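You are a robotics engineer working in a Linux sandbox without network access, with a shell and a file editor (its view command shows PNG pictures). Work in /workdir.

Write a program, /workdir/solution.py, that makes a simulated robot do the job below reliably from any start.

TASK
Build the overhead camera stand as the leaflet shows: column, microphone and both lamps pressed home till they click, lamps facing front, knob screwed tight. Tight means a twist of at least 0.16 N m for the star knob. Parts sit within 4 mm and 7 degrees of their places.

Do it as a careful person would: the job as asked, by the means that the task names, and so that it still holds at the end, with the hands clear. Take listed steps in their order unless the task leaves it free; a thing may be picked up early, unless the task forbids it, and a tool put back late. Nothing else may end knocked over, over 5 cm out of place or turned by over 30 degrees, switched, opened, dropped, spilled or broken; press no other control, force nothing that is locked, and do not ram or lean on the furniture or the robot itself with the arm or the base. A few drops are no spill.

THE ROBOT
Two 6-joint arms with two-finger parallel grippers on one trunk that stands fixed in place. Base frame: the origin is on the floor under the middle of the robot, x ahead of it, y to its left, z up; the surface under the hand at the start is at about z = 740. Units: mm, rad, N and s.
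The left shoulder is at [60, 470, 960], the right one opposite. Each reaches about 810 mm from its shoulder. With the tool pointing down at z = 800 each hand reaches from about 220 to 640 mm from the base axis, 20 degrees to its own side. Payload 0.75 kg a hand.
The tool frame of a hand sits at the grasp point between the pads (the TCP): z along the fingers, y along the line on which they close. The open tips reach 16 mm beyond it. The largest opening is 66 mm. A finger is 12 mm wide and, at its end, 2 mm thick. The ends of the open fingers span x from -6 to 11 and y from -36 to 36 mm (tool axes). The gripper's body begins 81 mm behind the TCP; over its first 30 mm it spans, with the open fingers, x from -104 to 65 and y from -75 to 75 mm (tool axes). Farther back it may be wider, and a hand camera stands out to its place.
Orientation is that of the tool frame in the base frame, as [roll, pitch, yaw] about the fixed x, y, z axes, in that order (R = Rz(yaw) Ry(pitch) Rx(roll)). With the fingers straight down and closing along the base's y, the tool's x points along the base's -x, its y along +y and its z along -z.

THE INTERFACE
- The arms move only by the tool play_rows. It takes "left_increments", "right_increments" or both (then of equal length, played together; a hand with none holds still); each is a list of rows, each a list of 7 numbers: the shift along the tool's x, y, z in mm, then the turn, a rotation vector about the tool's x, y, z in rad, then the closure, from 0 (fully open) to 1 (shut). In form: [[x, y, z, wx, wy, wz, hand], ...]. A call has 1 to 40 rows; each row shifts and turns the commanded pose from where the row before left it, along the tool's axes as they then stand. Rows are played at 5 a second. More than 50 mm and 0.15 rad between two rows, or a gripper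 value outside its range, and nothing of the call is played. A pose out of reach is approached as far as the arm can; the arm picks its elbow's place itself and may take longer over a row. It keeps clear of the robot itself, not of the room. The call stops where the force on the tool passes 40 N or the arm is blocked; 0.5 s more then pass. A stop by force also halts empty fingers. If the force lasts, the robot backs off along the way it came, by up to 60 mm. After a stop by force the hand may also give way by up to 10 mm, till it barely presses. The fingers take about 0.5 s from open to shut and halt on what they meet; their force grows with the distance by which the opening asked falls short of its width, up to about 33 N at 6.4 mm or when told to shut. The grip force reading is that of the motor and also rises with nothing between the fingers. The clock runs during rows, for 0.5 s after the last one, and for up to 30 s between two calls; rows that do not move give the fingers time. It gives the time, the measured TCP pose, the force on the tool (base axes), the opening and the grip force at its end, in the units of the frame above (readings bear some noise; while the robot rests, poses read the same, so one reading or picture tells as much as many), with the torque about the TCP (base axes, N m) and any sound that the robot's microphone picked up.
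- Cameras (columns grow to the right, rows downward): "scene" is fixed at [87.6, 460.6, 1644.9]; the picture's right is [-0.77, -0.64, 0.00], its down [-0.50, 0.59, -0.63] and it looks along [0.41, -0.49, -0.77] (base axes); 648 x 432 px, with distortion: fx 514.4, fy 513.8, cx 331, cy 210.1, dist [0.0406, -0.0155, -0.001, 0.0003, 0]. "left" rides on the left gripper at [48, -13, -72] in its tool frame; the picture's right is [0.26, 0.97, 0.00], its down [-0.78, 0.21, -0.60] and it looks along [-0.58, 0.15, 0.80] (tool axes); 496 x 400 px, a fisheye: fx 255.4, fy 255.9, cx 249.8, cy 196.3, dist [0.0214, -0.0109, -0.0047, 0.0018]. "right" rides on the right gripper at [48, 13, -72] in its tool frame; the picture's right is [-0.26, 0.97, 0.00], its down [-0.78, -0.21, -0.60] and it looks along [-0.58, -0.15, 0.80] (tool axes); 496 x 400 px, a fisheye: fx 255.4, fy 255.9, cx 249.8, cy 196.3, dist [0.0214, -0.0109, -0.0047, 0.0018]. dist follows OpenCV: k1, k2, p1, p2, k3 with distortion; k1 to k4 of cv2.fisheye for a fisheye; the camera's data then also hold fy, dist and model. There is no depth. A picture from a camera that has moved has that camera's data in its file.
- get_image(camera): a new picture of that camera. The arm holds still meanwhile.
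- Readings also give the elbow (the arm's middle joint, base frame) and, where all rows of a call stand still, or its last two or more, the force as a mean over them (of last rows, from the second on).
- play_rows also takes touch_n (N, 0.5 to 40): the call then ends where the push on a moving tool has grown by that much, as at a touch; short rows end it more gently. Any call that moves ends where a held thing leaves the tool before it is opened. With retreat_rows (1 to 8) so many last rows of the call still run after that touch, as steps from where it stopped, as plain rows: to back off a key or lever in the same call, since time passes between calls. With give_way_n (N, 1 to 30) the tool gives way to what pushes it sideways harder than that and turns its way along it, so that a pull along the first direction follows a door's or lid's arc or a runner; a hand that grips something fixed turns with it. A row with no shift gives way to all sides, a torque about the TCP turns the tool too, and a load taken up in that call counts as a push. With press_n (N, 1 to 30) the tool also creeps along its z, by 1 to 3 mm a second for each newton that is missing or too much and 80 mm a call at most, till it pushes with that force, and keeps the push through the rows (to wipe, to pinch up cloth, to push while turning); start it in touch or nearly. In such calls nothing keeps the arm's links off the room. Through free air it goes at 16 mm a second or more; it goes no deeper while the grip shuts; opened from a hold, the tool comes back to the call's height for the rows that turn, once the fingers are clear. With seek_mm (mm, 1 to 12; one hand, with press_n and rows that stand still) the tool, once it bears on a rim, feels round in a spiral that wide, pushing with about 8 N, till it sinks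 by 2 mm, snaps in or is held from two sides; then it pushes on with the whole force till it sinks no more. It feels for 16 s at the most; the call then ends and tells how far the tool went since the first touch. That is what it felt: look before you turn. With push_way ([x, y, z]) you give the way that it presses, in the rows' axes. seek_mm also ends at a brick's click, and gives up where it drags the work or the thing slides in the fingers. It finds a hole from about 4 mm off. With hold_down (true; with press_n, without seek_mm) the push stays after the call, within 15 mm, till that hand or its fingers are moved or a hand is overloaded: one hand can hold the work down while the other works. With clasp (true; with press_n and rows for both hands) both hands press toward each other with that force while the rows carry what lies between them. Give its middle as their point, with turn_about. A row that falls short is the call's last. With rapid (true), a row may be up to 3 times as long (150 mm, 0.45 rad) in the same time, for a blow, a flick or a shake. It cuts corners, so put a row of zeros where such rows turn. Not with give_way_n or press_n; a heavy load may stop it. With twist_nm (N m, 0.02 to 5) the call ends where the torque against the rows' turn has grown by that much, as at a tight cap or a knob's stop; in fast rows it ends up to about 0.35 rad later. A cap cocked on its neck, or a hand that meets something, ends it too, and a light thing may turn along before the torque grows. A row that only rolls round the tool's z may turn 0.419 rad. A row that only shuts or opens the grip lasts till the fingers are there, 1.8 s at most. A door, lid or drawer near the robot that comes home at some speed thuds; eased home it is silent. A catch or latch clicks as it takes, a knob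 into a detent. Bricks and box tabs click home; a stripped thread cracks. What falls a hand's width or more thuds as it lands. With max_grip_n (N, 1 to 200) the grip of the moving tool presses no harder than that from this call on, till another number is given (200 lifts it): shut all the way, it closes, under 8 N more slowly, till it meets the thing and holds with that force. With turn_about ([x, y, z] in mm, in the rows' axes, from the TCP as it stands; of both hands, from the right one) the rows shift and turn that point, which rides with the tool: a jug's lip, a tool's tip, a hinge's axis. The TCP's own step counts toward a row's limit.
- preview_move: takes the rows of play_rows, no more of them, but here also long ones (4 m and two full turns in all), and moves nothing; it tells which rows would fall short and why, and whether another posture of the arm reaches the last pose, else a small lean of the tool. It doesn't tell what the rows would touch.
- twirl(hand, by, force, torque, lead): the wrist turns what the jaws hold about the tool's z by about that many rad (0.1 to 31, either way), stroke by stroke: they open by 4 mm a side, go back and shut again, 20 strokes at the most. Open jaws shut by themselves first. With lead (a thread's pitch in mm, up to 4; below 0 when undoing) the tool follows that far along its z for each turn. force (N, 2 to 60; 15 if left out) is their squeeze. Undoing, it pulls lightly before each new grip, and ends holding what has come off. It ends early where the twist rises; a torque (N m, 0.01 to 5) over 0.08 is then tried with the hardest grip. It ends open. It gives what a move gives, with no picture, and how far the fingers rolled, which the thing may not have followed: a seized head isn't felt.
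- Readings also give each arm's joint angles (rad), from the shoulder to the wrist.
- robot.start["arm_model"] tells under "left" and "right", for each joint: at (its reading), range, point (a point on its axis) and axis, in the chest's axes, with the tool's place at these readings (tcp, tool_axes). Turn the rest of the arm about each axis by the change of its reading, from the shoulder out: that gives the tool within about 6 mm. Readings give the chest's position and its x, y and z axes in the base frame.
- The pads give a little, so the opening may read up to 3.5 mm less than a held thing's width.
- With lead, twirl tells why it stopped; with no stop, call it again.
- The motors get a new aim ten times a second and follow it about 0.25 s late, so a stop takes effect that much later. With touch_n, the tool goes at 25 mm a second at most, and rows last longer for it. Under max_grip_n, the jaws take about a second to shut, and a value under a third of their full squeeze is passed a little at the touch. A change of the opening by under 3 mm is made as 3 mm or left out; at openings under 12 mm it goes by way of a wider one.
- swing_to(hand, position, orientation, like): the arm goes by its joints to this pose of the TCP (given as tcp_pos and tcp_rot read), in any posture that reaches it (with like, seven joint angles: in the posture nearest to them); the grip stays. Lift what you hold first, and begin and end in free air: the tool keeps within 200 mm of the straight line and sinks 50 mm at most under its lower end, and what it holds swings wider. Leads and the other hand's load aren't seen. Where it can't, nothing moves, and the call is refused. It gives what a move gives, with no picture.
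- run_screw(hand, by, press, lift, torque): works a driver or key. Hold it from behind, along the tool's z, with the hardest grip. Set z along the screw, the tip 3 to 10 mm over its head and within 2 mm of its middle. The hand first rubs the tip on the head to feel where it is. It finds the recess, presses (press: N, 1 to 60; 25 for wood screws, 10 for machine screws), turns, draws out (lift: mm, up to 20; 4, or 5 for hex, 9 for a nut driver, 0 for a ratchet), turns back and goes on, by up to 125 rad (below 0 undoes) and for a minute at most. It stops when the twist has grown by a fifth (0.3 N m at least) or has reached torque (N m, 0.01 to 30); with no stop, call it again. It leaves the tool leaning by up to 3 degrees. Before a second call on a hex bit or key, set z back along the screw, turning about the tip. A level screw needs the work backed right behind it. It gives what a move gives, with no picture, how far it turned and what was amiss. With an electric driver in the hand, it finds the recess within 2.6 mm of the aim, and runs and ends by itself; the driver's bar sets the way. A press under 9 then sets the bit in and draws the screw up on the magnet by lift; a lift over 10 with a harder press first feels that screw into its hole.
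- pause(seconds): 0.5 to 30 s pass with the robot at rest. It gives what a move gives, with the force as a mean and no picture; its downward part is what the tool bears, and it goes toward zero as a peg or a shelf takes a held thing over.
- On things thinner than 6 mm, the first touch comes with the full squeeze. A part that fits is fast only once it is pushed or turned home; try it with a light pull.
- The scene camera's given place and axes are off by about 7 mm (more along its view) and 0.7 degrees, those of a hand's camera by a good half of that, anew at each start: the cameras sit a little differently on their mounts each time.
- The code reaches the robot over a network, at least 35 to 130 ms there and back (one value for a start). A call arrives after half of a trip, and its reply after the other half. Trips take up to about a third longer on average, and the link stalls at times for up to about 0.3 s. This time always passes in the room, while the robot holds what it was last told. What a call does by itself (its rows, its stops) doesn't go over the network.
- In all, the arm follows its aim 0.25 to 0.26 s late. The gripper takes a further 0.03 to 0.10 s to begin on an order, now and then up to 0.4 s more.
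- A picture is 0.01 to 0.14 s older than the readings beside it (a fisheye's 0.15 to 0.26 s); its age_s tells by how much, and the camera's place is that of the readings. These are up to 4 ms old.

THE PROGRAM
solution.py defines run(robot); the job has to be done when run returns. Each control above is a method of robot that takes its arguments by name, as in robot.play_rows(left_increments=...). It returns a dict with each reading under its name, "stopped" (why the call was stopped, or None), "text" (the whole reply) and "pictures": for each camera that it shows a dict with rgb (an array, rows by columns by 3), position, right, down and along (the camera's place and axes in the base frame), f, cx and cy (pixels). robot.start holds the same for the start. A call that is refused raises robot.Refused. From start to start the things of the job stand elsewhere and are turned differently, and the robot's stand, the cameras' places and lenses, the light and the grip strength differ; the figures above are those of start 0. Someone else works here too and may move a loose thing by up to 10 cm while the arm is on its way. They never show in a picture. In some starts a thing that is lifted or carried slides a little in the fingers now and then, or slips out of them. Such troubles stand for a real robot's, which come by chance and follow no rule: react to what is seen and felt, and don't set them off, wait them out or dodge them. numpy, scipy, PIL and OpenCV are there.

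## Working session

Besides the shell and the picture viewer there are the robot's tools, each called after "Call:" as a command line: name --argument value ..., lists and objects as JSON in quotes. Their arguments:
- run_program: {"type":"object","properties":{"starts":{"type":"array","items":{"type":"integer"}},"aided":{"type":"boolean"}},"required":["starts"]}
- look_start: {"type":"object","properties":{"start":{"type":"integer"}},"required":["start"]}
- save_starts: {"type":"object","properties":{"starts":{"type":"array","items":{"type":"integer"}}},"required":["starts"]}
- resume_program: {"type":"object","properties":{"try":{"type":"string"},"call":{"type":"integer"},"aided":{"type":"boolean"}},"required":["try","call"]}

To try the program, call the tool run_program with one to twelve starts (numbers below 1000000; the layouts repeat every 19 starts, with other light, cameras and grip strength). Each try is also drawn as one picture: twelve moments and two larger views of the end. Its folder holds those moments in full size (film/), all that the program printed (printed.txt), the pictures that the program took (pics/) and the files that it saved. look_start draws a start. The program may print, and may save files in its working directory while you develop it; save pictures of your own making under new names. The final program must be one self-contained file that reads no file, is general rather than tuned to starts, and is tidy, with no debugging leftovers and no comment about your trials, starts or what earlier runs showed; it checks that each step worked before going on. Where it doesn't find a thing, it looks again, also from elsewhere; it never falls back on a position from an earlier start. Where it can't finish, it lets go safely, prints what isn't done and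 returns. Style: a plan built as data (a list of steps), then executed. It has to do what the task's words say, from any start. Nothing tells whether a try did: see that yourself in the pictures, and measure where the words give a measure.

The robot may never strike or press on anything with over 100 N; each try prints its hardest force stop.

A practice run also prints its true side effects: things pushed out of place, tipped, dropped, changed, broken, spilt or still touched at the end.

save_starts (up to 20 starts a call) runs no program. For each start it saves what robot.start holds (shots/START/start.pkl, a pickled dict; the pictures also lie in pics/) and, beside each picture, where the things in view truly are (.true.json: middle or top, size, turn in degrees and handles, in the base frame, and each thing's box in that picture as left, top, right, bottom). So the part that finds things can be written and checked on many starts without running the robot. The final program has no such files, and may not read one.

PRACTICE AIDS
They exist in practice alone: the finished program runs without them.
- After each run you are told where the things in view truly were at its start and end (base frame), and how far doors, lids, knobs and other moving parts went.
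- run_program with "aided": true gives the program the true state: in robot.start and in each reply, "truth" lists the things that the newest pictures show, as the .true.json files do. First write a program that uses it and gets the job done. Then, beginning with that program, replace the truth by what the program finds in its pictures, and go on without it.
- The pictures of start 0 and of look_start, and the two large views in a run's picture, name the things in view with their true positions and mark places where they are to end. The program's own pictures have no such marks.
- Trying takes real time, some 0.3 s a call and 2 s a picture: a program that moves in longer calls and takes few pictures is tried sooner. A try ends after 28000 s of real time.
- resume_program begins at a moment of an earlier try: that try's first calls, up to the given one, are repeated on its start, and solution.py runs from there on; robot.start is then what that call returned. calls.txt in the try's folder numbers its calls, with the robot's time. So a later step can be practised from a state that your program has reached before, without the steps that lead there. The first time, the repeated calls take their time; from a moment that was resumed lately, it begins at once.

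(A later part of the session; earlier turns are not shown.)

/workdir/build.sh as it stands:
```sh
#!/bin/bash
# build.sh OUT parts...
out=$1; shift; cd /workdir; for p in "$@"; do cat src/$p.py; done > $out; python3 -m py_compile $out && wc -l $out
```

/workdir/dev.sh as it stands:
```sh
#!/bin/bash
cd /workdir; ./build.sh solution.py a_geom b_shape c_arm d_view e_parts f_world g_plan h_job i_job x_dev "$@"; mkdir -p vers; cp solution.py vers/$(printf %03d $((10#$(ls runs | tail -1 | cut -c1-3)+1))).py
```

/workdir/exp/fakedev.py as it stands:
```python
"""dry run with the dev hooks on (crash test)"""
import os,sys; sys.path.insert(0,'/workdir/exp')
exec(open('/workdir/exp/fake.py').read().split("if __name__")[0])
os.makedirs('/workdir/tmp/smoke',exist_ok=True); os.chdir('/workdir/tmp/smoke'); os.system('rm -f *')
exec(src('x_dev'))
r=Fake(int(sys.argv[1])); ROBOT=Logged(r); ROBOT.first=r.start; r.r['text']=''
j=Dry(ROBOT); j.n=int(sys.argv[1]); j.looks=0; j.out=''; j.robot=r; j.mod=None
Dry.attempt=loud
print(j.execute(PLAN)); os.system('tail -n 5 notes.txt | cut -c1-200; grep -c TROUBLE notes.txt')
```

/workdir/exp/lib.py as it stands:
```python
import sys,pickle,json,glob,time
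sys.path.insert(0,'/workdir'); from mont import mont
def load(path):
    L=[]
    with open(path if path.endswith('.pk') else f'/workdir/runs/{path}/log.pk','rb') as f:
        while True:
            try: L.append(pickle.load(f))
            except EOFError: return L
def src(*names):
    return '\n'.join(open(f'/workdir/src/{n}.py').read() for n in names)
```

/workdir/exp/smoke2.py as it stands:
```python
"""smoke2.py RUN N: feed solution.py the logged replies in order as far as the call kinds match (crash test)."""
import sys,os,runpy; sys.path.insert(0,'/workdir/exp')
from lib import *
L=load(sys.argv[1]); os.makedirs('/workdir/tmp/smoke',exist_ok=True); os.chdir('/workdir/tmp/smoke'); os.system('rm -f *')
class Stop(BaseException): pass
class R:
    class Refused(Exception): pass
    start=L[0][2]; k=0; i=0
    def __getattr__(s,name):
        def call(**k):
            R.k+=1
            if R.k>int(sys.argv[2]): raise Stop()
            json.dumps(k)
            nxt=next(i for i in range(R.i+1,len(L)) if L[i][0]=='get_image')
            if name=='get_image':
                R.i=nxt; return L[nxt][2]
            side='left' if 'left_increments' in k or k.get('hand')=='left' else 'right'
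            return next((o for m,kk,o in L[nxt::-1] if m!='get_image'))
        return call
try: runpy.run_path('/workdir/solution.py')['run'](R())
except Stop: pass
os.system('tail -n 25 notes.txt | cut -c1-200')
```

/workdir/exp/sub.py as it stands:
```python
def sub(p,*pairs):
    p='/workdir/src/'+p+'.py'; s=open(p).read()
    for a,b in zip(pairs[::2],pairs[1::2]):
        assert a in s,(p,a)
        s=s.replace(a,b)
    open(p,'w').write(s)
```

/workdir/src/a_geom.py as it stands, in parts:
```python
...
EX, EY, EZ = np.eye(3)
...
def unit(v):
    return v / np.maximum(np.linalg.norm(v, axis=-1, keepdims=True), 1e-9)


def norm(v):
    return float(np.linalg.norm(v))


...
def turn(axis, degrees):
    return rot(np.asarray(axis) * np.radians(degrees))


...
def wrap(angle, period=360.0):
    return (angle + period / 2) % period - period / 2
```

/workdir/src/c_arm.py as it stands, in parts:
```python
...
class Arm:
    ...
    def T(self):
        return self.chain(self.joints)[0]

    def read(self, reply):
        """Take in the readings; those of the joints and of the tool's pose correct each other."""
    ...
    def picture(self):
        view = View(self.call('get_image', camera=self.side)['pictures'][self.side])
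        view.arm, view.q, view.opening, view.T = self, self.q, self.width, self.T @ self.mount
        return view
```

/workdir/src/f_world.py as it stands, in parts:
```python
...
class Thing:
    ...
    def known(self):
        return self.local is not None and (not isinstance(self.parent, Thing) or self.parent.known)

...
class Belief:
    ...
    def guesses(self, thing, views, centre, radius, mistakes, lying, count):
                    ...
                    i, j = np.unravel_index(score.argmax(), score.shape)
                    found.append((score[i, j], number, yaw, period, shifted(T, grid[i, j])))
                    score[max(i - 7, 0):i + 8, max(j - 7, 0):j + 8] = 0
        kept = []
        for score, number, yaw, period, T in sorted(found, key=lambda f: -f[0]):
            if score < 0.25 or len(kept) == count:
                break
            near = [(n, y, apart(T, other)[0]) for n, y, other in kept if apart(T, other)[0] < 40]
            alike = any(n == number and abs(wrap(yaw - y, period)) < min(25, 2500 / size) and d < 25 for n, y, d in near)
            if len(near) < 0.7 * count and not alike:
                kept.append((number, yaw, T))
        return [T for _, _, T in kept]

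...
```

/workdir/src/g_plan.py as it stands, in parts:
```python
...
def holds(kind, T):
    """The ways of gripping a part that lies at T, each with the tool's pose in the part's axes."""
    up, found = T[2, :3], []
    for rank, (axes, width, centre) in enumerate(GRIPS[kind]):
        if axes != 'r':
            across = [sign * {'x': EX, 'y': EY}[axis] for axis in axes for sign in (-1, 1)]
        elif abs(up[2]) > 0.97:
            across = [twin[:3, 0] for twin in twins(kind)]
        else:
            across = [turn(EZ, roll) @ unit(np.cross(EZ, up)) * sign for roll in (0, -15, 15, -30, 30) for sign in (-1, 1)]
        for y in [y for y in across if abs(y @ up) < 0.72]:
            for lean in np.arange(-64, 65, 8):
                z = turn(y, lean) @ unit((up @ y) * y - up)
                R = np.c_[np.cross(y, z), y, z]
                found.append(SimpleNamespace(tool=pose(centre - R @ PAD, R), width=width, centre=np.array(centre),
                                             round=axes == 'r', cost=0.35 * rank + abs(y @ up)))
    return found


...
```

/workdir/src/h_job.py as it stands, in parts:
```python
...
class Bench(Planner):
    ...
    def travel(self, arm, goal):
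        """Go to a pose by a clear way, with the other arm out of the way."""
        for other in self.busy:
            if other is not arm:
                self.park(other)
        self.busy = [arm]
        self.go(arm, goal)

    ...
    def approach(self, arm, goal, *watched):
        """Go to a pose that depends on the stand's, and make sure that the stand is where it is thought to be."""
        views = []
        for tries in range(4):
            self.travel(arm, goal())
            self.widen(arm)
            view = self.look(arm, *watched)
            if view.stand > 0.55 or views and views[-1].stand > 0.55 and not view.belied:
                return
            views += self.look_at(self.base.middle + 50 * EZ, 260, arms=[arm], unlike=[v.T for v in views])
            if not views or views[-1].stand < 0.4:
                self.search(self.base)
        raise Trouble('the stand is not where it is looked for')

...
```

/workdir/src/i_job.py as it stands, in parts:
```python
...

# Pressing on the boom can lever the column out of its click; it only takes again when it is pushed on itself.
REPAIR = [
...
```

```bash
cd /workdir; cat src/e_parts.py; sed -n 1,94p src/d_view.py
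```

```text
# ---------------------------------------------------------------- the kit
# Every part has z up from its foot and its front toward -y, as it sits in the finished stand.
TABLE, BOARD = 740.0, 18.0


def kit_shapes():
    kit = {name: Shape() for name in ('base', 'battery', 'column', 'short spacer', 'long spacer', 'lamp bar',
                                      'lamp', 'boom', 'knob', 'counterweight', 'microphone', 'camera')}
    kit['board'] = Shape(3.0)
    kit['board'].box(0, 0, 250, 250, 0, BOARD, 'wood', foot=0.5)
    s = kit['base']
    s.box(0, 0, 160, 140, 0, 16, 'dark', fillet=3.8, foot=0.5)
    s.box(0, 20, 39.8, 39.8, 16, 52, 'dark', hole=(20.7, 20.7, 18, 1.9))
    s.box(48.1, -45, 53.6, 31.7, 16, 36, 'dark', hole=(45.5, 23.6, 18, 1.8))
    kit['battery'].box(0, 0, 44, 22, 0, 75, 'teal', fillet=4)
    kit['column'].box(0, 0, 20, 20, 0, 146, 'metal')
    kit['column'].drum(0, 0, 3.6, 146, 160, 'metal', side=0.5, top=0.5, foot=0)
    kit['short spacer'].box(0, 0, 29.8, 29.8, 0, 22, 'orange', hole=(20.9, 20.9, -1, 1.4))
    kit['long spacer'].box(0, 0, 29.7, 29.7, 0, 40, 'dark', hole=(20.9, 20.9, -1, 1.4))
    s = kit['lamp bar']
    s.box(0, 0, 194, 36, 0, 12, 'metal')
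    s.box(0, 0, 30.7, 30.7, 12, 26, 'metal', hole=(20.9, 20.9, -1, 1.4))
    for x in (-78, 78):
        s.box(x, 0, 8.9, 8.9, 12, 19.7, 'metal', weight=0.6)
    kit['lamp'].box(0, 0, 35.8, 28, 0, 36.2, 'dark', fillet=2)
    kit['lamp'].patch((-15.3, -14, 5.3), (15.3, -14, 32.5), 'light')
    s = kit['boom']
    s.box(0, -3.1, 36, 166, 0, 12, 'metal')
    s.box(0, 0, 30.7, 30.7, 12, 26, 'metal', hole=(20.9, 20.9, -1, 1.4))
    s.drum(0, 60, 4.9, 12, 28.6, 'metal')
    s.drum(0, -55, 3.9, 12, 20, 'metal')
    s.box(0, -112.1, 69.8, 52, 0, 15.7, 'dark', hole=(61.7, 43.8, 4, 1.4))
    s.ring(12, -112.1, 4, 12.9, 1, -1)
    s = kit['knob']
    s.star(7, 18, 15.6, 0.2, 13.1, 27.1, 'red', fillet=2)
    s.drum(0, 0, 16.1, 0, 3.7, 'dark', top=0, foot=1.5, side=0)
    s.drum(0, 0, 8, 3.7, 13.1, 'dark', top=0, foot=0)
    kit['counterweight'].drum(0, 0, 17.9, 0, 24, 'yellow', bore=5.2)
    kit['microphone'].drum(0, 0, 7.7, 0, 26.3, 'dark', top=0)
    kit['microphone'].ball(34.3, 11.3, 'metal')
    s = kit['camera']
    s.box(0, 0, 60, 42, 0, 28, 'white', fillet=3)
    s.patch((-26.2, -15.9, 28), (14.2, 15.9, 28), 'dark', 8)
    s.drum(12, 0, 11, -11, 0, 'dark', top=0)
    for y in (-11.5, 0, 11.5):
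        s.drum(21.8, y, 3.3, 27, 28.1, 'red' if y > 0 else None, foot=0, side=0)
    return kit


SHAPES = kit_shapes()

# For each kind: how many times it looks the same in a full turn (0 if round), and the ways
# in which it can lie, each as a turn from upright about its own x or y.
UPRIGHT, ON_BACK, ON_FRONT, ON_SIDE, OTHER_SIDE, INVERTED = (EX, 0), (EX, -90), (EX, 90), (EY, 90), (EY, -90), (EY, 180)
HABITS = {
    'board': (4, [UPRIGHT]),
    'base': (1, [UPRIGHT]),
    'boom': (1, [UPRIGHT, INVERTED, ON_SIDE, OTHER_SIDE]),
    'lamp bar': (2, [UPRIGHT, INVERTED, ON_BACK]),
    'camera': (1, [UPRIGHT, (EY, -19), INVERTED, ON_BACK, ON_FRONT, ON_SIDE, OTHER_SIDE]),
    'battery': (2, [UPRIGHT, ON_BACK, ON_SIDE]),
    'knob': (0, [UPRIGHT, INVERTED, ON_BACK]),
    'counterweight': (0, [UPRIGHT, ON_BACK, (EX, 40)]),
    'short spacer': (4, [UPRIGHT, ON_BACK]),
    'column': (4, [UPRIGHT, ON_BACK]),
    'lamp': (1, [UPRIGHT, ON_BACK, ON_FRONT, ON_SIDE, OTHER_SIDE]),
    'long spacer': (4, [UPRIGHT, ON_BACK]),
    'microphone': (0, [UPRIGHT, (EX, 85)]),
}

# The parts in the order in which they are looked for: kind, board, and the nest that the board has for it.
NESTS = {
    'boom': ('boom', 'right', (-80, 36, 26)),
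    'lamp bar': ('lamp bar', 'left', (0, 5, 26)),
    'camera': ('camera', 'right', (60, -75, 18)),
    'column': ('column', 'left', (-70, 85, 4)),
    'left lamp': ('lamp', 'left', (-45, -75, 18)),
    'right lamp': ('lamp', 'left', (45, -75, 18)),
    'battery': ('battery', 'right', (70, 85, 4)),
    'knob': ('knob', 'right', (0, -5, 18)),
    'counterweight': ('counterweight', 'right', (0, 85, 18)),
    'short spacer': ('short spacer', 'left', (70, 85, 18)),
    'long spacer': ('long spacer', 'left', (0, 85, 18)),
    'microphone': ('microphone', 'right', (75, 5, 18)),
}

# Where a part is gripped, best first: the axes along which the fingers may close ('r' for any way across a
# round part), its width there, and the middle of the grip.
GRIPS = {
    'base': [('xy', 39.6, (0, 20, 36)), ('y', 31.7, (48, -45, 31))],
    'battery': [('y', 22, (0, 0, 56)), ('x', 44, (0, 0, 56))],
    'column': [('xy', 20, (0, 0, 100)), ('xy', 20, (0, 0, 125))],
    'short spacer': [('xy', 29.6, (0, 0, 12)), ('xy', 29.6, (0, 0, 15))],
    'long spacer': [('xy', 29.6, (0, 0, 26)), ('xy', 29.6, (0, 0, 31))],
    'lamp bar': [('y', 36, (0, 0, 7)), ('x', 31, (0, 0, 22))],
    'boom': [('x', 36, (0, 0, 7)), ('y', 31, (0, 0, 22))],
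    'lamp': [('x', 36, (0, 0, 18)), ('y', 28, (0, 0, 18)), ('x', 36, (0, 0, 24))],
    'knob': [('r', 34.6, (0, 0, 17)), ('r', 34.6, (0, 0, 20))],
    'counterweight': [('r', 35.8, (0, 0, 13)), ('r', 35.8, (0, 0, 16))],
    'microphone': [('r', 15.4, (0, 0, 12)), ('r', 22.4, (0, 0, 34.3))],
    'camera': [('y', 42, (0, 0, 18.5)), ('y', 42, (0, 0, 23.5)), ('y', 42, (0, 0, 14)), ('x', 60, (0, 0, 14))],
}
GROUND = ('board', 'base')
SIDED = ('lamp', 'camera')
REVERSIBLE = ('battery', 'short spacer', 'long spacer', 'counterweight')

# A lamp's outline is the same from front and back, and on each of its four ends.
HALF_TURN = flat(0, 0, 0, 180)
LAMP_ENDS = [pose(18 * EZ, turn(EY, 90 * i)) @ pose(-18 * EZ) for i in range(4)]
LAMP_FRONT, LAMP_FOOT = pose((0, -14, 18), turn(EX, 90)), pose(R=turn(EX, 180))


def twins(kind):
    """The turns about its upright axis that leave a part looking the same."""
    fold = HABITS[kind][0] or 24
    return [flat(0, 0, 0, 360 * i / fold) for i in range(fold)]


def stances(kind):
    """The poses in which a part can lie on the plane z = 0, with its middle over the origin."""
    shape, poses = SHAPES[kind], []
    for axis, degrees in HABITS[kind][1]:
        T = pose(R=turn(axis, degrees))
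        foot = carry(T, shape.skin)[:, 2].min() if degrees else 0.0
        poses.append(shifted(T, -carry(T, shape.bounds.mean(0)) * [1, 1, 0] - foot * EZ))
    return poses


# ---------------------------------------------------------------- the gripper
PAD, TIP = np.array([3.0, 0, 9]), np.array([3.0, 0, 16])


@lru_cache(64)
def hand_points(opening, outward):
    """Points on the hand, in the tool's axes."""
    fingers = [(x, side * (opening / 2 + y), 16 - d) for d in (0, 4, 9, 15, 22, 30, 39, 49, 60, 71, 83, 95)
               for x in np.linspace(-2.5 - min(0.36 * d, 29.5), 8.5 + min(0.28 * d, 18.5), 3)
               for y in np.linspace(0, 2 + min(0.42 * d, 36), 3) for side in (-1, 1)]
    blocks = [((-32, -75, -100), (22, 75, -81), 9), ((-38, -35, -225), (30, 35, -100), 16),
              ((-104, -26, -140), (-35, 26, -93), 12), ((38, -13 * outward - 12, -92), (65, -13 * outward + 12, -66), 10)]
    return np.vstack([fingers, *[Solid('box', lo, hi).skin(pitch) for lo, hi, pitch in blocks]])


def finger_pieces(opening):
    """Corner points of the convex pieces that make up both fingers, in the tool's axes."""
    heel = [(-32.5, 8.5, -68.5), (-12.4, 35.4, -68.5)]
    wedge = [(x, y, 16) for x in (-1.8, 7.9) for y in (0.1, 1.6)] + [(18.5, 24.8, -37), (15.9, 4.8, -28.8)]
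    bulge = [(16.6 + 10 * np.cos(a), y, -49.4 + 10 * np.sin(a)) for a in np.arange(12) * np.pi / 6 for y in (7.8, 26.4)]
    carriage = list(product((-32, 20), (6, 45), (-66, -80)))
    return [(np.array(piece) + [0, opening / 2, 0]) * [1, side, 1]
            for piece in (wedge + heel, bulge + heel, bulge + carriage) for side in (-1, 1)]


def fingers_shape(opening, camera):
    """The outline of the fingers' pointed ends."""
    shape = Shape(1.5)
    for piece in finger_pieces(opening)[:2]:
        for a, b in rim(piece, camera):
            low, high = sorted((a, b), key=lambda p: p[2])
            if high[2] > 0:
                low = high + (low - high) * min(1.0, 42 / max(high[2] - low[2], 1))
                sight = unit(camera[:3, 3] - high)
                shape.line(low, high, sight, sight)
    return shape


def mask_fingers(view):
    tool = view.T @ inv(view.arm.mount)
    mask = np.zeros_like(view.free)
    share = np.linspace(0, 1, 8)[:, None]
    for piece in finger_pieces(view.opening):
        border = np.vstack([a + share * (b - a) for a, b in rim(piece, view.arm.mount)])
        cv2.fillPoly(mask, [np.rint(view.pixels(carry(tool, border))).astype(np.int32)], 1)
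    view.free[cv2.dilate(mask, disc(9)) > 0] = 0


# ---------------------------------------------------------------- pictures
GREYS = ('metal', 'white')


class View:
    """One picture, its lens, and the camera's pose as far as it is known."""

    def __init__(self, picture):
        self.rgb = np.asarray(picture['rgb'])
        self.height, self.width = self.rgb.shape[:2]
        self.focal = np.array([picture['f'], picture.get('fy', picture['f'])], float)
        self.centre = np.array([picture['cx'], picture['cy']], float)
        self.dist = np.array(picture.get('dist', np.zeros(5)), float)
        self.fisheye = picture.get('model') == 'fisheye'
        axes = np.array([picture[k] for k in ('right', 'down', 'along')], float).T
        self.T = pose(picture['position'], Rotation.from_matrix(axes).as_matrix())
        self.smooth = cv2.GaussianBlur(self.rgb.astype(np.float32), (0, 0), 0.7)
        self.free = np.zeros((self.height, self.width), np.uint8)
        self.free[3:-3, 3:-3] = 1
        if self.fisheye:
            v, u = np.indices(self.free.shape)
            self.free[np.hypot(u - self.centre[0], v - self.centre[1]) > 1.03 * self.focal[0]] = 0

    def pixels(self, points):
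        """Pixels of points in the outer frame."""
        x = (np.asarray(points, float) - self.T[:3, 3]) @ self.T[:3, :3]
        k = self.dist
        if self.fisheye:
            r = np.maximum(np.hypot(x[..., 0], x[..., 1]), 1e-9)
            t = np.minimum(np.arctan2(r, x[..., 2]), 1.6)
            s = t * t
            xy = x[..., :2] * (t * (1 + s * (k[0] + s * (k[1] + s * (k[2] + s * k[3])))) / r)[..., None]
        else:
            a, b = np.moveaxis(np.clip(x[..., :2] / np.maximum(x[..., 2:], 1e-3), -1.2, 1.2), -1, 0)
            s = a * a + b * b
            g = 1 + s * (k[0] + s * (k[1] + s * k[4]))
            xy = np.stack([a * g + 2 * k[2] * a * b + k[3] * (s + 2 * a * a),
                           b * g + k[2] * (s + 2 * b * b) + 2 * k[3] * a * b], -1)
        return xy * self.focal + self.centre

    def rays(self, pixels):
        xy = (np.asarray(pixels, float).reshape(-1, 2) - self.centre) / self.focal
        k = self.dist
        if self.fisheye:
            r = np.maximum(np.linalg.norm(xy, axis=1), 1e-9)
            t = r
            for _ in range(4):
                s = t * t
                t = r / (1 + s * (k[0] + s * (k[1] + s * (k[2] + s * k[3]))))
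            x = np.c_[xy * (np.sin(t) / r)[:, None], np.cos(t)]
        else:
            x = unit(np.c_[cv2.undistortPoints(xy[:, None], np.eye(3), k)[:, 0], np.ones(len(xy))])
        return x @ self.T[:3, :3].T

    def on_level(self, pixels, z):
        d = self.rays(pixels)
        return self.T[:3, 3] + d * ((z - self.T[2, 3]) / np.minimum(d[:, 2], -1e-3))[:, None]

    def at(self, image, uv):
        """An image's values at these pixels, zero outside."""
        u, v = np.rint(uv[..., 0]).astype(int), np.rint(uv[..., 1]).astype(int)
        inside = (u >= 0) & (u < self.width) & (v >= 0) & (v < self.height)
        values = image[np.clip(v, 0, self.height - 1), np.clip(u, 0, self.width - 1)]
        return values * (inside if values.ndim == inside.ndim else inside[..., None])

    def sort_colours(self, cast=None):
        """Rate each pixel for each paint, against the table's grey. Gives the camera's colour cast."""
        log = np.log(self.smooth + 2)
        uv = np.mgrid[0:self.width:6, 0:self.height:6].reshape(2, -1).T
        spots = self.at(log, uv[(self.at(self.free, uv) > 0) & (self.rays(uv)[:, 2] < -0.25)])
        spots = spots if len(spots) > 50 else log[self.free > 0]
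        spots = spots[spots[:, 1] > np.percentile(spots[:, 1], 88) - 0.42]
        if cast is None:
            tint = spots - spots[:, 1:2]
            cast = np.median(tint[tint[:, 2] > np.percentile(tint[:, 2], 45)], axis=0)
        log -= np.float32(cast + np.median(spots[:, 1]))
        a, b, light = log[..., 0] - log[..., 1], log[..., 2] - log[..., 1], log[..., 1]
        hue, vivid = np.degrees(np.arctan2(-b, a)), np.hypot(a, b)
        warm = ramp(0.5 * a - 0.85 * b, 0.10, 0.17)
        grey = ramp(vivid, 0.3, 0.2) * (1 - warm)
        paints = dict(wood=warm * ramp(vivid, 0.62, 0.48) * ramp(hue, 30, 42) * ramp(light, -0.9, -0.6),
                      yellow=ramp(vivid, 0.42, 0.6) * ramp(np.abs(hue - 78), 19, 13),
                      orange=ramp(vivid, 0.34, 0.5) * ramp(np.abs(hue - 44), 19, 13),
                      red=ramp(vivid, 0.25, 0.45) * ramp(np.abs(hue - 6), 24, 15),
                      teal=ramp(-a, 0.12, 0.3) * ramp(np.abs(b), 0.32, 0.2),
                      dark=ramp(light, -0.25, -0.5) * ramp(vivid, 0.55, 0.4),
                      metal=np.maximum(grey, 0.35 * ramp(vivid, 0.4, 0.3)) * ramp(light, -0.95, -0.6),
                      white=np.maximum(grey, 0.35 * ramp(vivid, 0.4, 0.3)) * ramp(light, -0.7, -0.35),
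                      light=ramp(light, -0.75, -0.4))
        tones = np.clip(np.dstack([400 * a, 400 * b, 200 * light]) + 128, 0, 255)
        odd = unlike_table(tones[::3, ::3], (paints['white'] * self.free)[::3, ::3] > 0.8, paints['wood'][::3, ::3])
        paints['odd'] = cv2.resize(odd, (self.width, self.height))
        self.paints = {name: (255 * rating).astype(np.uint8) for name, rating in paints.items()}
        return cast
```

```bash
cd /workdir; ./build.sh tmp/final.py a_geom b_shape c_arm d_view e_parts f_world g_plan h_job i_job; awk 'length>120{print FILENAME":"FNR": "length}' src/[a-i]_*.py; python3 - <<'E'
import ast,re,collections
s=open('/workdir/tmp/final.py').read(); t=ast.parse(s)
names=set()
for n in ast.walk(t):
    if isinstance(n,(ast.FunctionDef,ast.ClassDef)): names.add(n.name)
    if isinstance(n,ast.Name) and isinstance(n.ctx,ast.Store): names.add(n.id)
    if isinstance(n,ast.Attribute) and isinstance(n.ctx,ast.Store): names.add(n.attr)
    if isinstance(n,ast.alias): names.add((n.asname or n.name))
    if isinstance(n,ast.arg): names.add(n.arg)
print([n for n in names if len(re.findall(r'\b'+re.escape(n)+r'\b',s))<2])
loads={n.attr for n in ast.walk(t) if isinstance(n,ast.Attribute) and isinstance(n.ctx,ast.Load)}
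print('attrs never read',{n.attr for n in ast.walk(t) if isinstance(n,ast.Attribute) and isinstance(n.ctx,ast.Store)}-loads)
for f in ast.walk(t):
    if isinstance(f,ast.FunctionDef):
        ld={n.id for n in ast.walk(f) if isinstance(n,ast.Name) and isinstance(n.ctx,ast.Load)}
        stv={n.id for n in ast.walk(f) if isinstance(n,ast.Name) and isinstance(n.ctx,ast.Store)}|{a.arg for a in f.args.args}
        u=stv-ld-{'_','self'}
        if u: print(f.name,u)
E
grep -n "fisheye\|scene" src/x_dev.py exp/fake*.py exp/smoke2.py | head; cat src/b_shape.py | head -120
```

```text
2354 tmp/final.py
src/e_parts.py:140: 122
src/f_world.py:236: 121
src/g_plan.py:51: 123
['do_tighten', 'do_press', 'do_find', 'do_unscrew', 'do_site']
attrs never read set()
approach {'tries'}
# ---------------------------------------------------------------- shapes
class Solid:
    """A box, an upright cylinder or a ball, given by its bounds, with at most one pocket."""

    def __init__(self, kind, lo, hi, paint=None, pocket=None):
        self.kind, self.paint, self.pocket = kind, paint, pocket
        self.lo, self.hi = np.array(lo, float), np.array(hi, float)
        self.mid, self.half = (self.lo + self.hi) / 2, (self.hi - self.lo) / 2

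    def span(self, eye, rays):
        """Where the lines eye + t * rays enter and leave."""
        o = eye - self.mid
        d = np.where(np.abs(rays) < 1e-9, 1e-9, rays)
        t0, t1 = (-self.half - o) / d, (self.half - o) / d
        enter, leave = np.minimum(t0, t1).max(1), np.maximum(t0, t1).min(1)
        if self.kind != 'box':
            k = 3 if self.kind == 'ball' else 2
            a, b = (d[:, :k] ** 2).sum(1), d[:, :k] @ o[:k]
            disc = b * b - a * (o[:k] @ o[:k] - self.half[0] ** 2)
            root = np.sqrt(np.maximum(disc, 0))
            enter = np.maximum(enter, (-b - root) / a)
            leave = np.where(disc > 0, np.minimum(leave, (-b + root) / a), -np.inf)
        return enter, leave

    def hit(self, eye, rays):
        """The first t at which each line is in the material, inf where it misses."""
        enter, leave = self.span(eye, rays)
        if self.pocket is not None:
            a, b = self.pocket.span(eye, rays)
            enter = np.where((a <= enter + 1e-6) & (b > enter), b, enter)
        return np.where((leave > enter + 1e-6) & (enter > 0), enter, np.inf)

    def skin(self, pitch):
        """Points spread over the surface."""
        grid = np.array(list(product(*[np.linspace(-1, 1, int(2 * h / pitch) + 2 + (self.kind != 'box'))
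                                       for h in self.half])))
        grid = grid[np.abs(grid).max(1) > 0.99]
        k = {'box': 0, 'round': 2, 'ball': 3}[self.kind]
        if k:
            grid[:, :k] = unit(grid[:, :k]) * np.abs(grid[:, :k]).max(1, keepdims=True)
        return self.mid + grid * self.half

    def distance(self, points):
        d = np.abs(points - self.mid)
        if self.kind == 'ball':
            return np.linalg.norm(d, axis=1) - self.half[0]
        if self.kind == 'round':
            d = np.c_[np.hypot(d[:, 0], d[:, 1]) - self.half[0], d[:, 2] - self.half[2]]
        else:
            d = d - self.half
        return np.linalg.norm(np.maximum(d, 0), axis=1) + np.minimum(d.max(1), 0)


class Shape:
    """Solids, and points along the lines that they show in a picture."""

    def __init__(self, pitch=2.0):
        self.pitch, self.solids, self.limbs, self.lines = pitch, [], [], []

    def _add(self, points, along, n1, n2, fillet, weight):
        n = len(points)
        cols = [np.broadcast_to(v, (n, 3)) for v in (points, along, n1, n2)]
        self.lines.append(np.c_[np.hstack(cols), np.tile([fillet, weight, len(self.lines)], (n, 1))])

    def line(self, a, b, n1=EZ, n2=EZ, fillet=0.0, weight=1.0):
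        a, b = np.array(a, float), np.array(b, float)
        length = norm(b - a)
        trim = min(0.3 * length, 1.0 + fillet) / length
        s = np.linspace(trim, 1 - trim, max(2, int(length / self.pitch + 0.37)))[:, None]
        self._add(a + s * (b - a), unit(b - a), n1, n2, fillet, weight)

    def ring(self, x, y, z, r, up=1.0, out=1.0, fillet=0.0, weight=1.0):
        a = np.linspace(0, 2 * np.pi, max(12, int(6.28 * r / self.pitch)), endpoint=False)
        radial = np.c_[np.cos(a), np.sin(a), 0 * a]
        self._add(r * radial + [x, y, z], np.cross(EZ, radial), up * EZ,
                  out * radial if out else up * EZ, fillet, weight)

    def frame(self, x, y, z, sx, sy, up=1.0, out=1.0, fillet=0.0, weight=1.0):
        c = np.array([x, y, z])
        for n, t, a, b in ((EX, EY, sx, sy), (EY, EX, sy, sx)):
            for s in (-1, 1):
                m = c + s * n * a / 2
                self.line(m - t * b / 2, m + t * b / 2, up * EZ, out * s * n if out else up * EZ, fillet, weight)

    def posts(self, x, y, sx, sy, z0, z1, out=1.0, fillet=0.0, weight=1.0):
        for i in (-1, 1):
            for j in (-1, 1):
                px, py = x + i * sx / 2, y + j * sy / 2
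                self.line((px, py, z0), (px, py, z1), out * i * EX, out * j * EY, fillet, weight)

    def box(self, x, y, sx, sy, z0, z1, paint, fillet=0.0, hole=None, foot=0.5, weight=1.0):
        """hole is (sx, sy, floor, chamfer); foot is the weight of the lower edges."""
        self.frame(x, y, z1, sx, sy, 1, 1, fillet, weight)
        self.posts(x, y, sx, sy, z0, z1, 1, fillet, weight)
        if foot:
            self.frame(x, y, z0, sx, sy, -1, 1, fillet, foot)
        pocket = None
        if hole:
            hx, hy, floor, c = hole
            self.frame(x, y, z1, hx + 2 * c, hy + 2 * c, 1, -1, 0, 0.7 * weight)
            self.frame(x, y, z1 - c, hx, hy, 1, -1, 0, 0.7 * weight)
            hx, hy = (hx + c) / 2, (hy + c) / 2
            pocket = Solid('box', (x - hx, y - hy, floor), (x + hx, y + hy, z1 + 1))
        self.solids.append(Solid('box', (x - sx / 2, y - sy / 2, z0), (x + sx / 2, y + sy / 2, z1), paint, pocket))

    def drum(self, x, y, r, z0, z1, paint, fillet=0.0, bore=None, top=1.0, foot=0.5, side=1.0):
        if top:
            self.ring(x, y, z1, r, 1, 1, fillet, top)
        if foot:
            self.ring(x, y, z0, r, -1, 1, fillet, foot)
        pocket = None
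        if bore:
            self.ring(x, y, z1, bore, 1, -1)
            self.ring(x, y, z0, bore, -1, -1)
            pocket = Solid('round', (x - bore, y - bore, z0 - 1), (x + bore, y + bore, z1 + 1))
        self.solids.append(Solid('round', (x - r, y - r, z0), (x + r, y + r, z1), paint, pocket))
        if side:
            self.limbs.append((self.solids[-1], side))

    def star(self, lobes, tip, flute, point, z0, z1, paint, fillet):
```

```bash
cd /workdir/exp; cat > /tmp/e.py <<'E'
from sub import sub
sub('d_view',
'"""One picture, its lens, and the camera\'s pose as far as it is known."""','"""One picture of a hand\'s camera, its fisheye lens, and the camera\'s pose as far as it is known."""',
"""        self.focal = np.array([picture['f'], picture.get('fy', picture['f'])], float)
        self.centre = np.array([picture['cx'], picture['cy']], float)
        self.dist = np.array(picture.get('dist', np.zeros(5)), float)
        self.fisheye = picture.get('model') == 'fisheye'
""","""        self.focal = np.array([picture['f'], picture['fy']], float)
        self.centre = np.array([picture['cx'], picture['cy']], float)
        self.dist = np.array(picture['dist'], float)
""",
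"""        if self.fisheye:
            v, u = np.indices(self.free.shape)
            self.free[np.hypot(u - self.centre[0], v - self.centre[1]) > 1.03 * self.focal[0]] = 0

""","""        v, u = np.indices(self.free.shape)
        self.free[np.hypot(u - self.centre[0], v - self.centre[1]) > 1.03 * self.focal[0]] = 0

    def stretch(self, angle):
        k, s = self.dist, angle * angle
        return 1 + s * (k[0] + s * (k[1] + s * (k[2] + s * k[3])))

""",
"""        k = self.dist
        if self.fisheye:
            r = np.maximum(np.hypot(x[..., 0], x[..., 1]), 1e-9)
            t = np.minimum(np.arctan2(r, x[..., 2]), 1.6)
            s = t * t
            xy = x[..., :2] * (t * (1 + s * (k[0] + s * (k[1] + s * (k[2] + s * k[3])))) / r)[..., None]
        else:
            a, b = np.moveaxis(np.clip(x[..., :2] / np.maximum(x[..., 2:], 1e-3), -1.2, 1.2), -1, 0)
            s = a * a + b * b
            g = 1 + s * (k[0] + s * (k[1] + s * k[4]))
            xy = np.stack([a * g + 2 * k[2] * a * b + k[3] * (s + 2 * a * a),
                           b * g + k[2] * (s + 2 * b * b) + 2 * k[3] * a * b], -1)
        return xy * self.focal + self.centre
""","""        r = np.maximum(np.hypot(x[..., 0], x[..., 1]), 1e-9)
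        angle = np.minimum(np.arctan2(r, x[..., 2]), 1.6)
        return x[..., :2] * (angle * self.stretch(angle) / r)[..., None] * self.focal + self.centre
""",
"""        k = self.dist
        if self.fisheye:
            r = np.maximum(np.linalg.norm(xy, axis=1), 1e-9)
            t = r
            for _ in range(4):
                s = t * t
                t = r / (1 + s * (k[0] + s * (k[1] + s * (k[2] + s * k[3]))))
            x = np.c_[xy * (np.sin(t) / r)[:, None], np.cos(t)]
        else:
            x = unit(np.c_[cv2.undistortPoints(xy[:, None], np.eye(3), k)[:, 0], np.ones(len(xy))])
        return x @ self.T[:3, :3].T
""","""        angle = r = np.maximum(np.linalg.norm(xy, axis=1), 1e-9)
        for _ in range(4):
            angle = r / self.stretch(angle)
        return np.c_[xy * (np.sin(angle) / r)[:, None], np.cos(angle)] @ self.T[:3, :3].T
""")
sub('e_parts',
"""    blocks = [((-32, -75, -100), (22, 75, -81), 9), ((-38, -35, -225), (30, 35, -100), 16),
              ((-104, -26, -140), (-35, 26, -93), 12), ((38, -13 * outward - 12, -92), (65, -13 * outward + 12, -66), 10)]
""","""    lens = -13 * outward
    blocks = [((-32, -75, -100), (22, 75, -81), 9), ((-38, -35, -225), (30, 35, -100), 16),
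              ((-104, -26, -140), (-35, 26, -93), 12), ((38, lens - 12, -92), (65, lens + 12, -66), 10)]
""")
sub('f_world',
"""            alike = any(n == number and abs(wrap(yaw - y, period)) < min(25, 2500 / size) and d < 25 for n, y, d in near)
""","""            slight = min(25, 2500 / size)
            alike = any(n == number and abs(wrap(yaw - y, period)) < slight and d < 25 for n, y, d in near)
""")
sub('g_plan',
"""            across = [turn(EZ, roll) @ unit(np.cross(EZ, up)) * sign for roll in (0, -15, 15, -30, 30) for sign in (-1, 1)]
""","""            level = unit(np.cross(EZ, up))
            across = [turn(EZ, roll) @ level * sign for roll in (0, -15, 15, -30, 30) for sign in (-1, 1)]
""")
sub('h_job',"        for tries in range(4):\n            self.travel(arm, goal())","        for _ in range(4):\n            self.travel(arm, goal())")
sub('i_job',"# Pressing on the boom can lever the column out of its click; it only takes again when it is pushed on itself.",
"# The steps that put the column home again, should it come out of its click once the stack is on it.")
E
PYTHONPATH=$PYTHONPATH:. python3 /tmp/e.py; cd ..; ./dev.sh; cd exp; (OMP_NUM_THREADS=1 timeout 500 python3 fakedev.py 5 2>&1 | tail -4 | cut -c1-250) & (OMP_NUM_THREADS=1 timeout 500 python3 smoke2.py 017_start43 26 2>&1 | tail -4 | cut -c1-250;  OMP_NUM_THREADS=1 timeout 400 python3 fake.py 0 10 2>&1 | tail -6 | cut -c1-250); wait
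```

```text
2537 solution.py
[102 0s]    < play_rows 
[103 0s]    < play_rows 
[104 0s]    < play_rows 
[104 0s] == do_fit left lamp cpu 14
[319 0s]    < play_rows 
[320 0s]    < play_rows 
0
[]
0 99s r2870 c334 l113  [531. -23.] ba:L4(40,40) ba:R3(24,24) ba:R3(8,8)->[347.6 -36.8] c0.0 y-87 ba:R0(0,0) co:L1(16,16) shsp:L3(16,16)f30 laba:L2(16,16)w36f18 lela:L0(0,0) rila:L3(16,16)DETOUR rila:R2(32,32) losp:L1(16,16) bo:R1(0,0)w36 kn:R0(0,0) c
10 29s r2882 c329 l108  [548. -14.] ba:R5(40,40) ba:L2(32,32) ba:L1(8,8)->[375.6  57.6] c0.7 y-91 ba:R0(16,16) co:L1(16,16) shsp:L4(32,32)f6 laba:L1(0,0)w31f12 lela:L0(0,0) rila:L1(16,16) losp:L1(16,16) bo:R2(32,32)w31 kn:R1(24,24) co:R5(-32,58) mi:R
```

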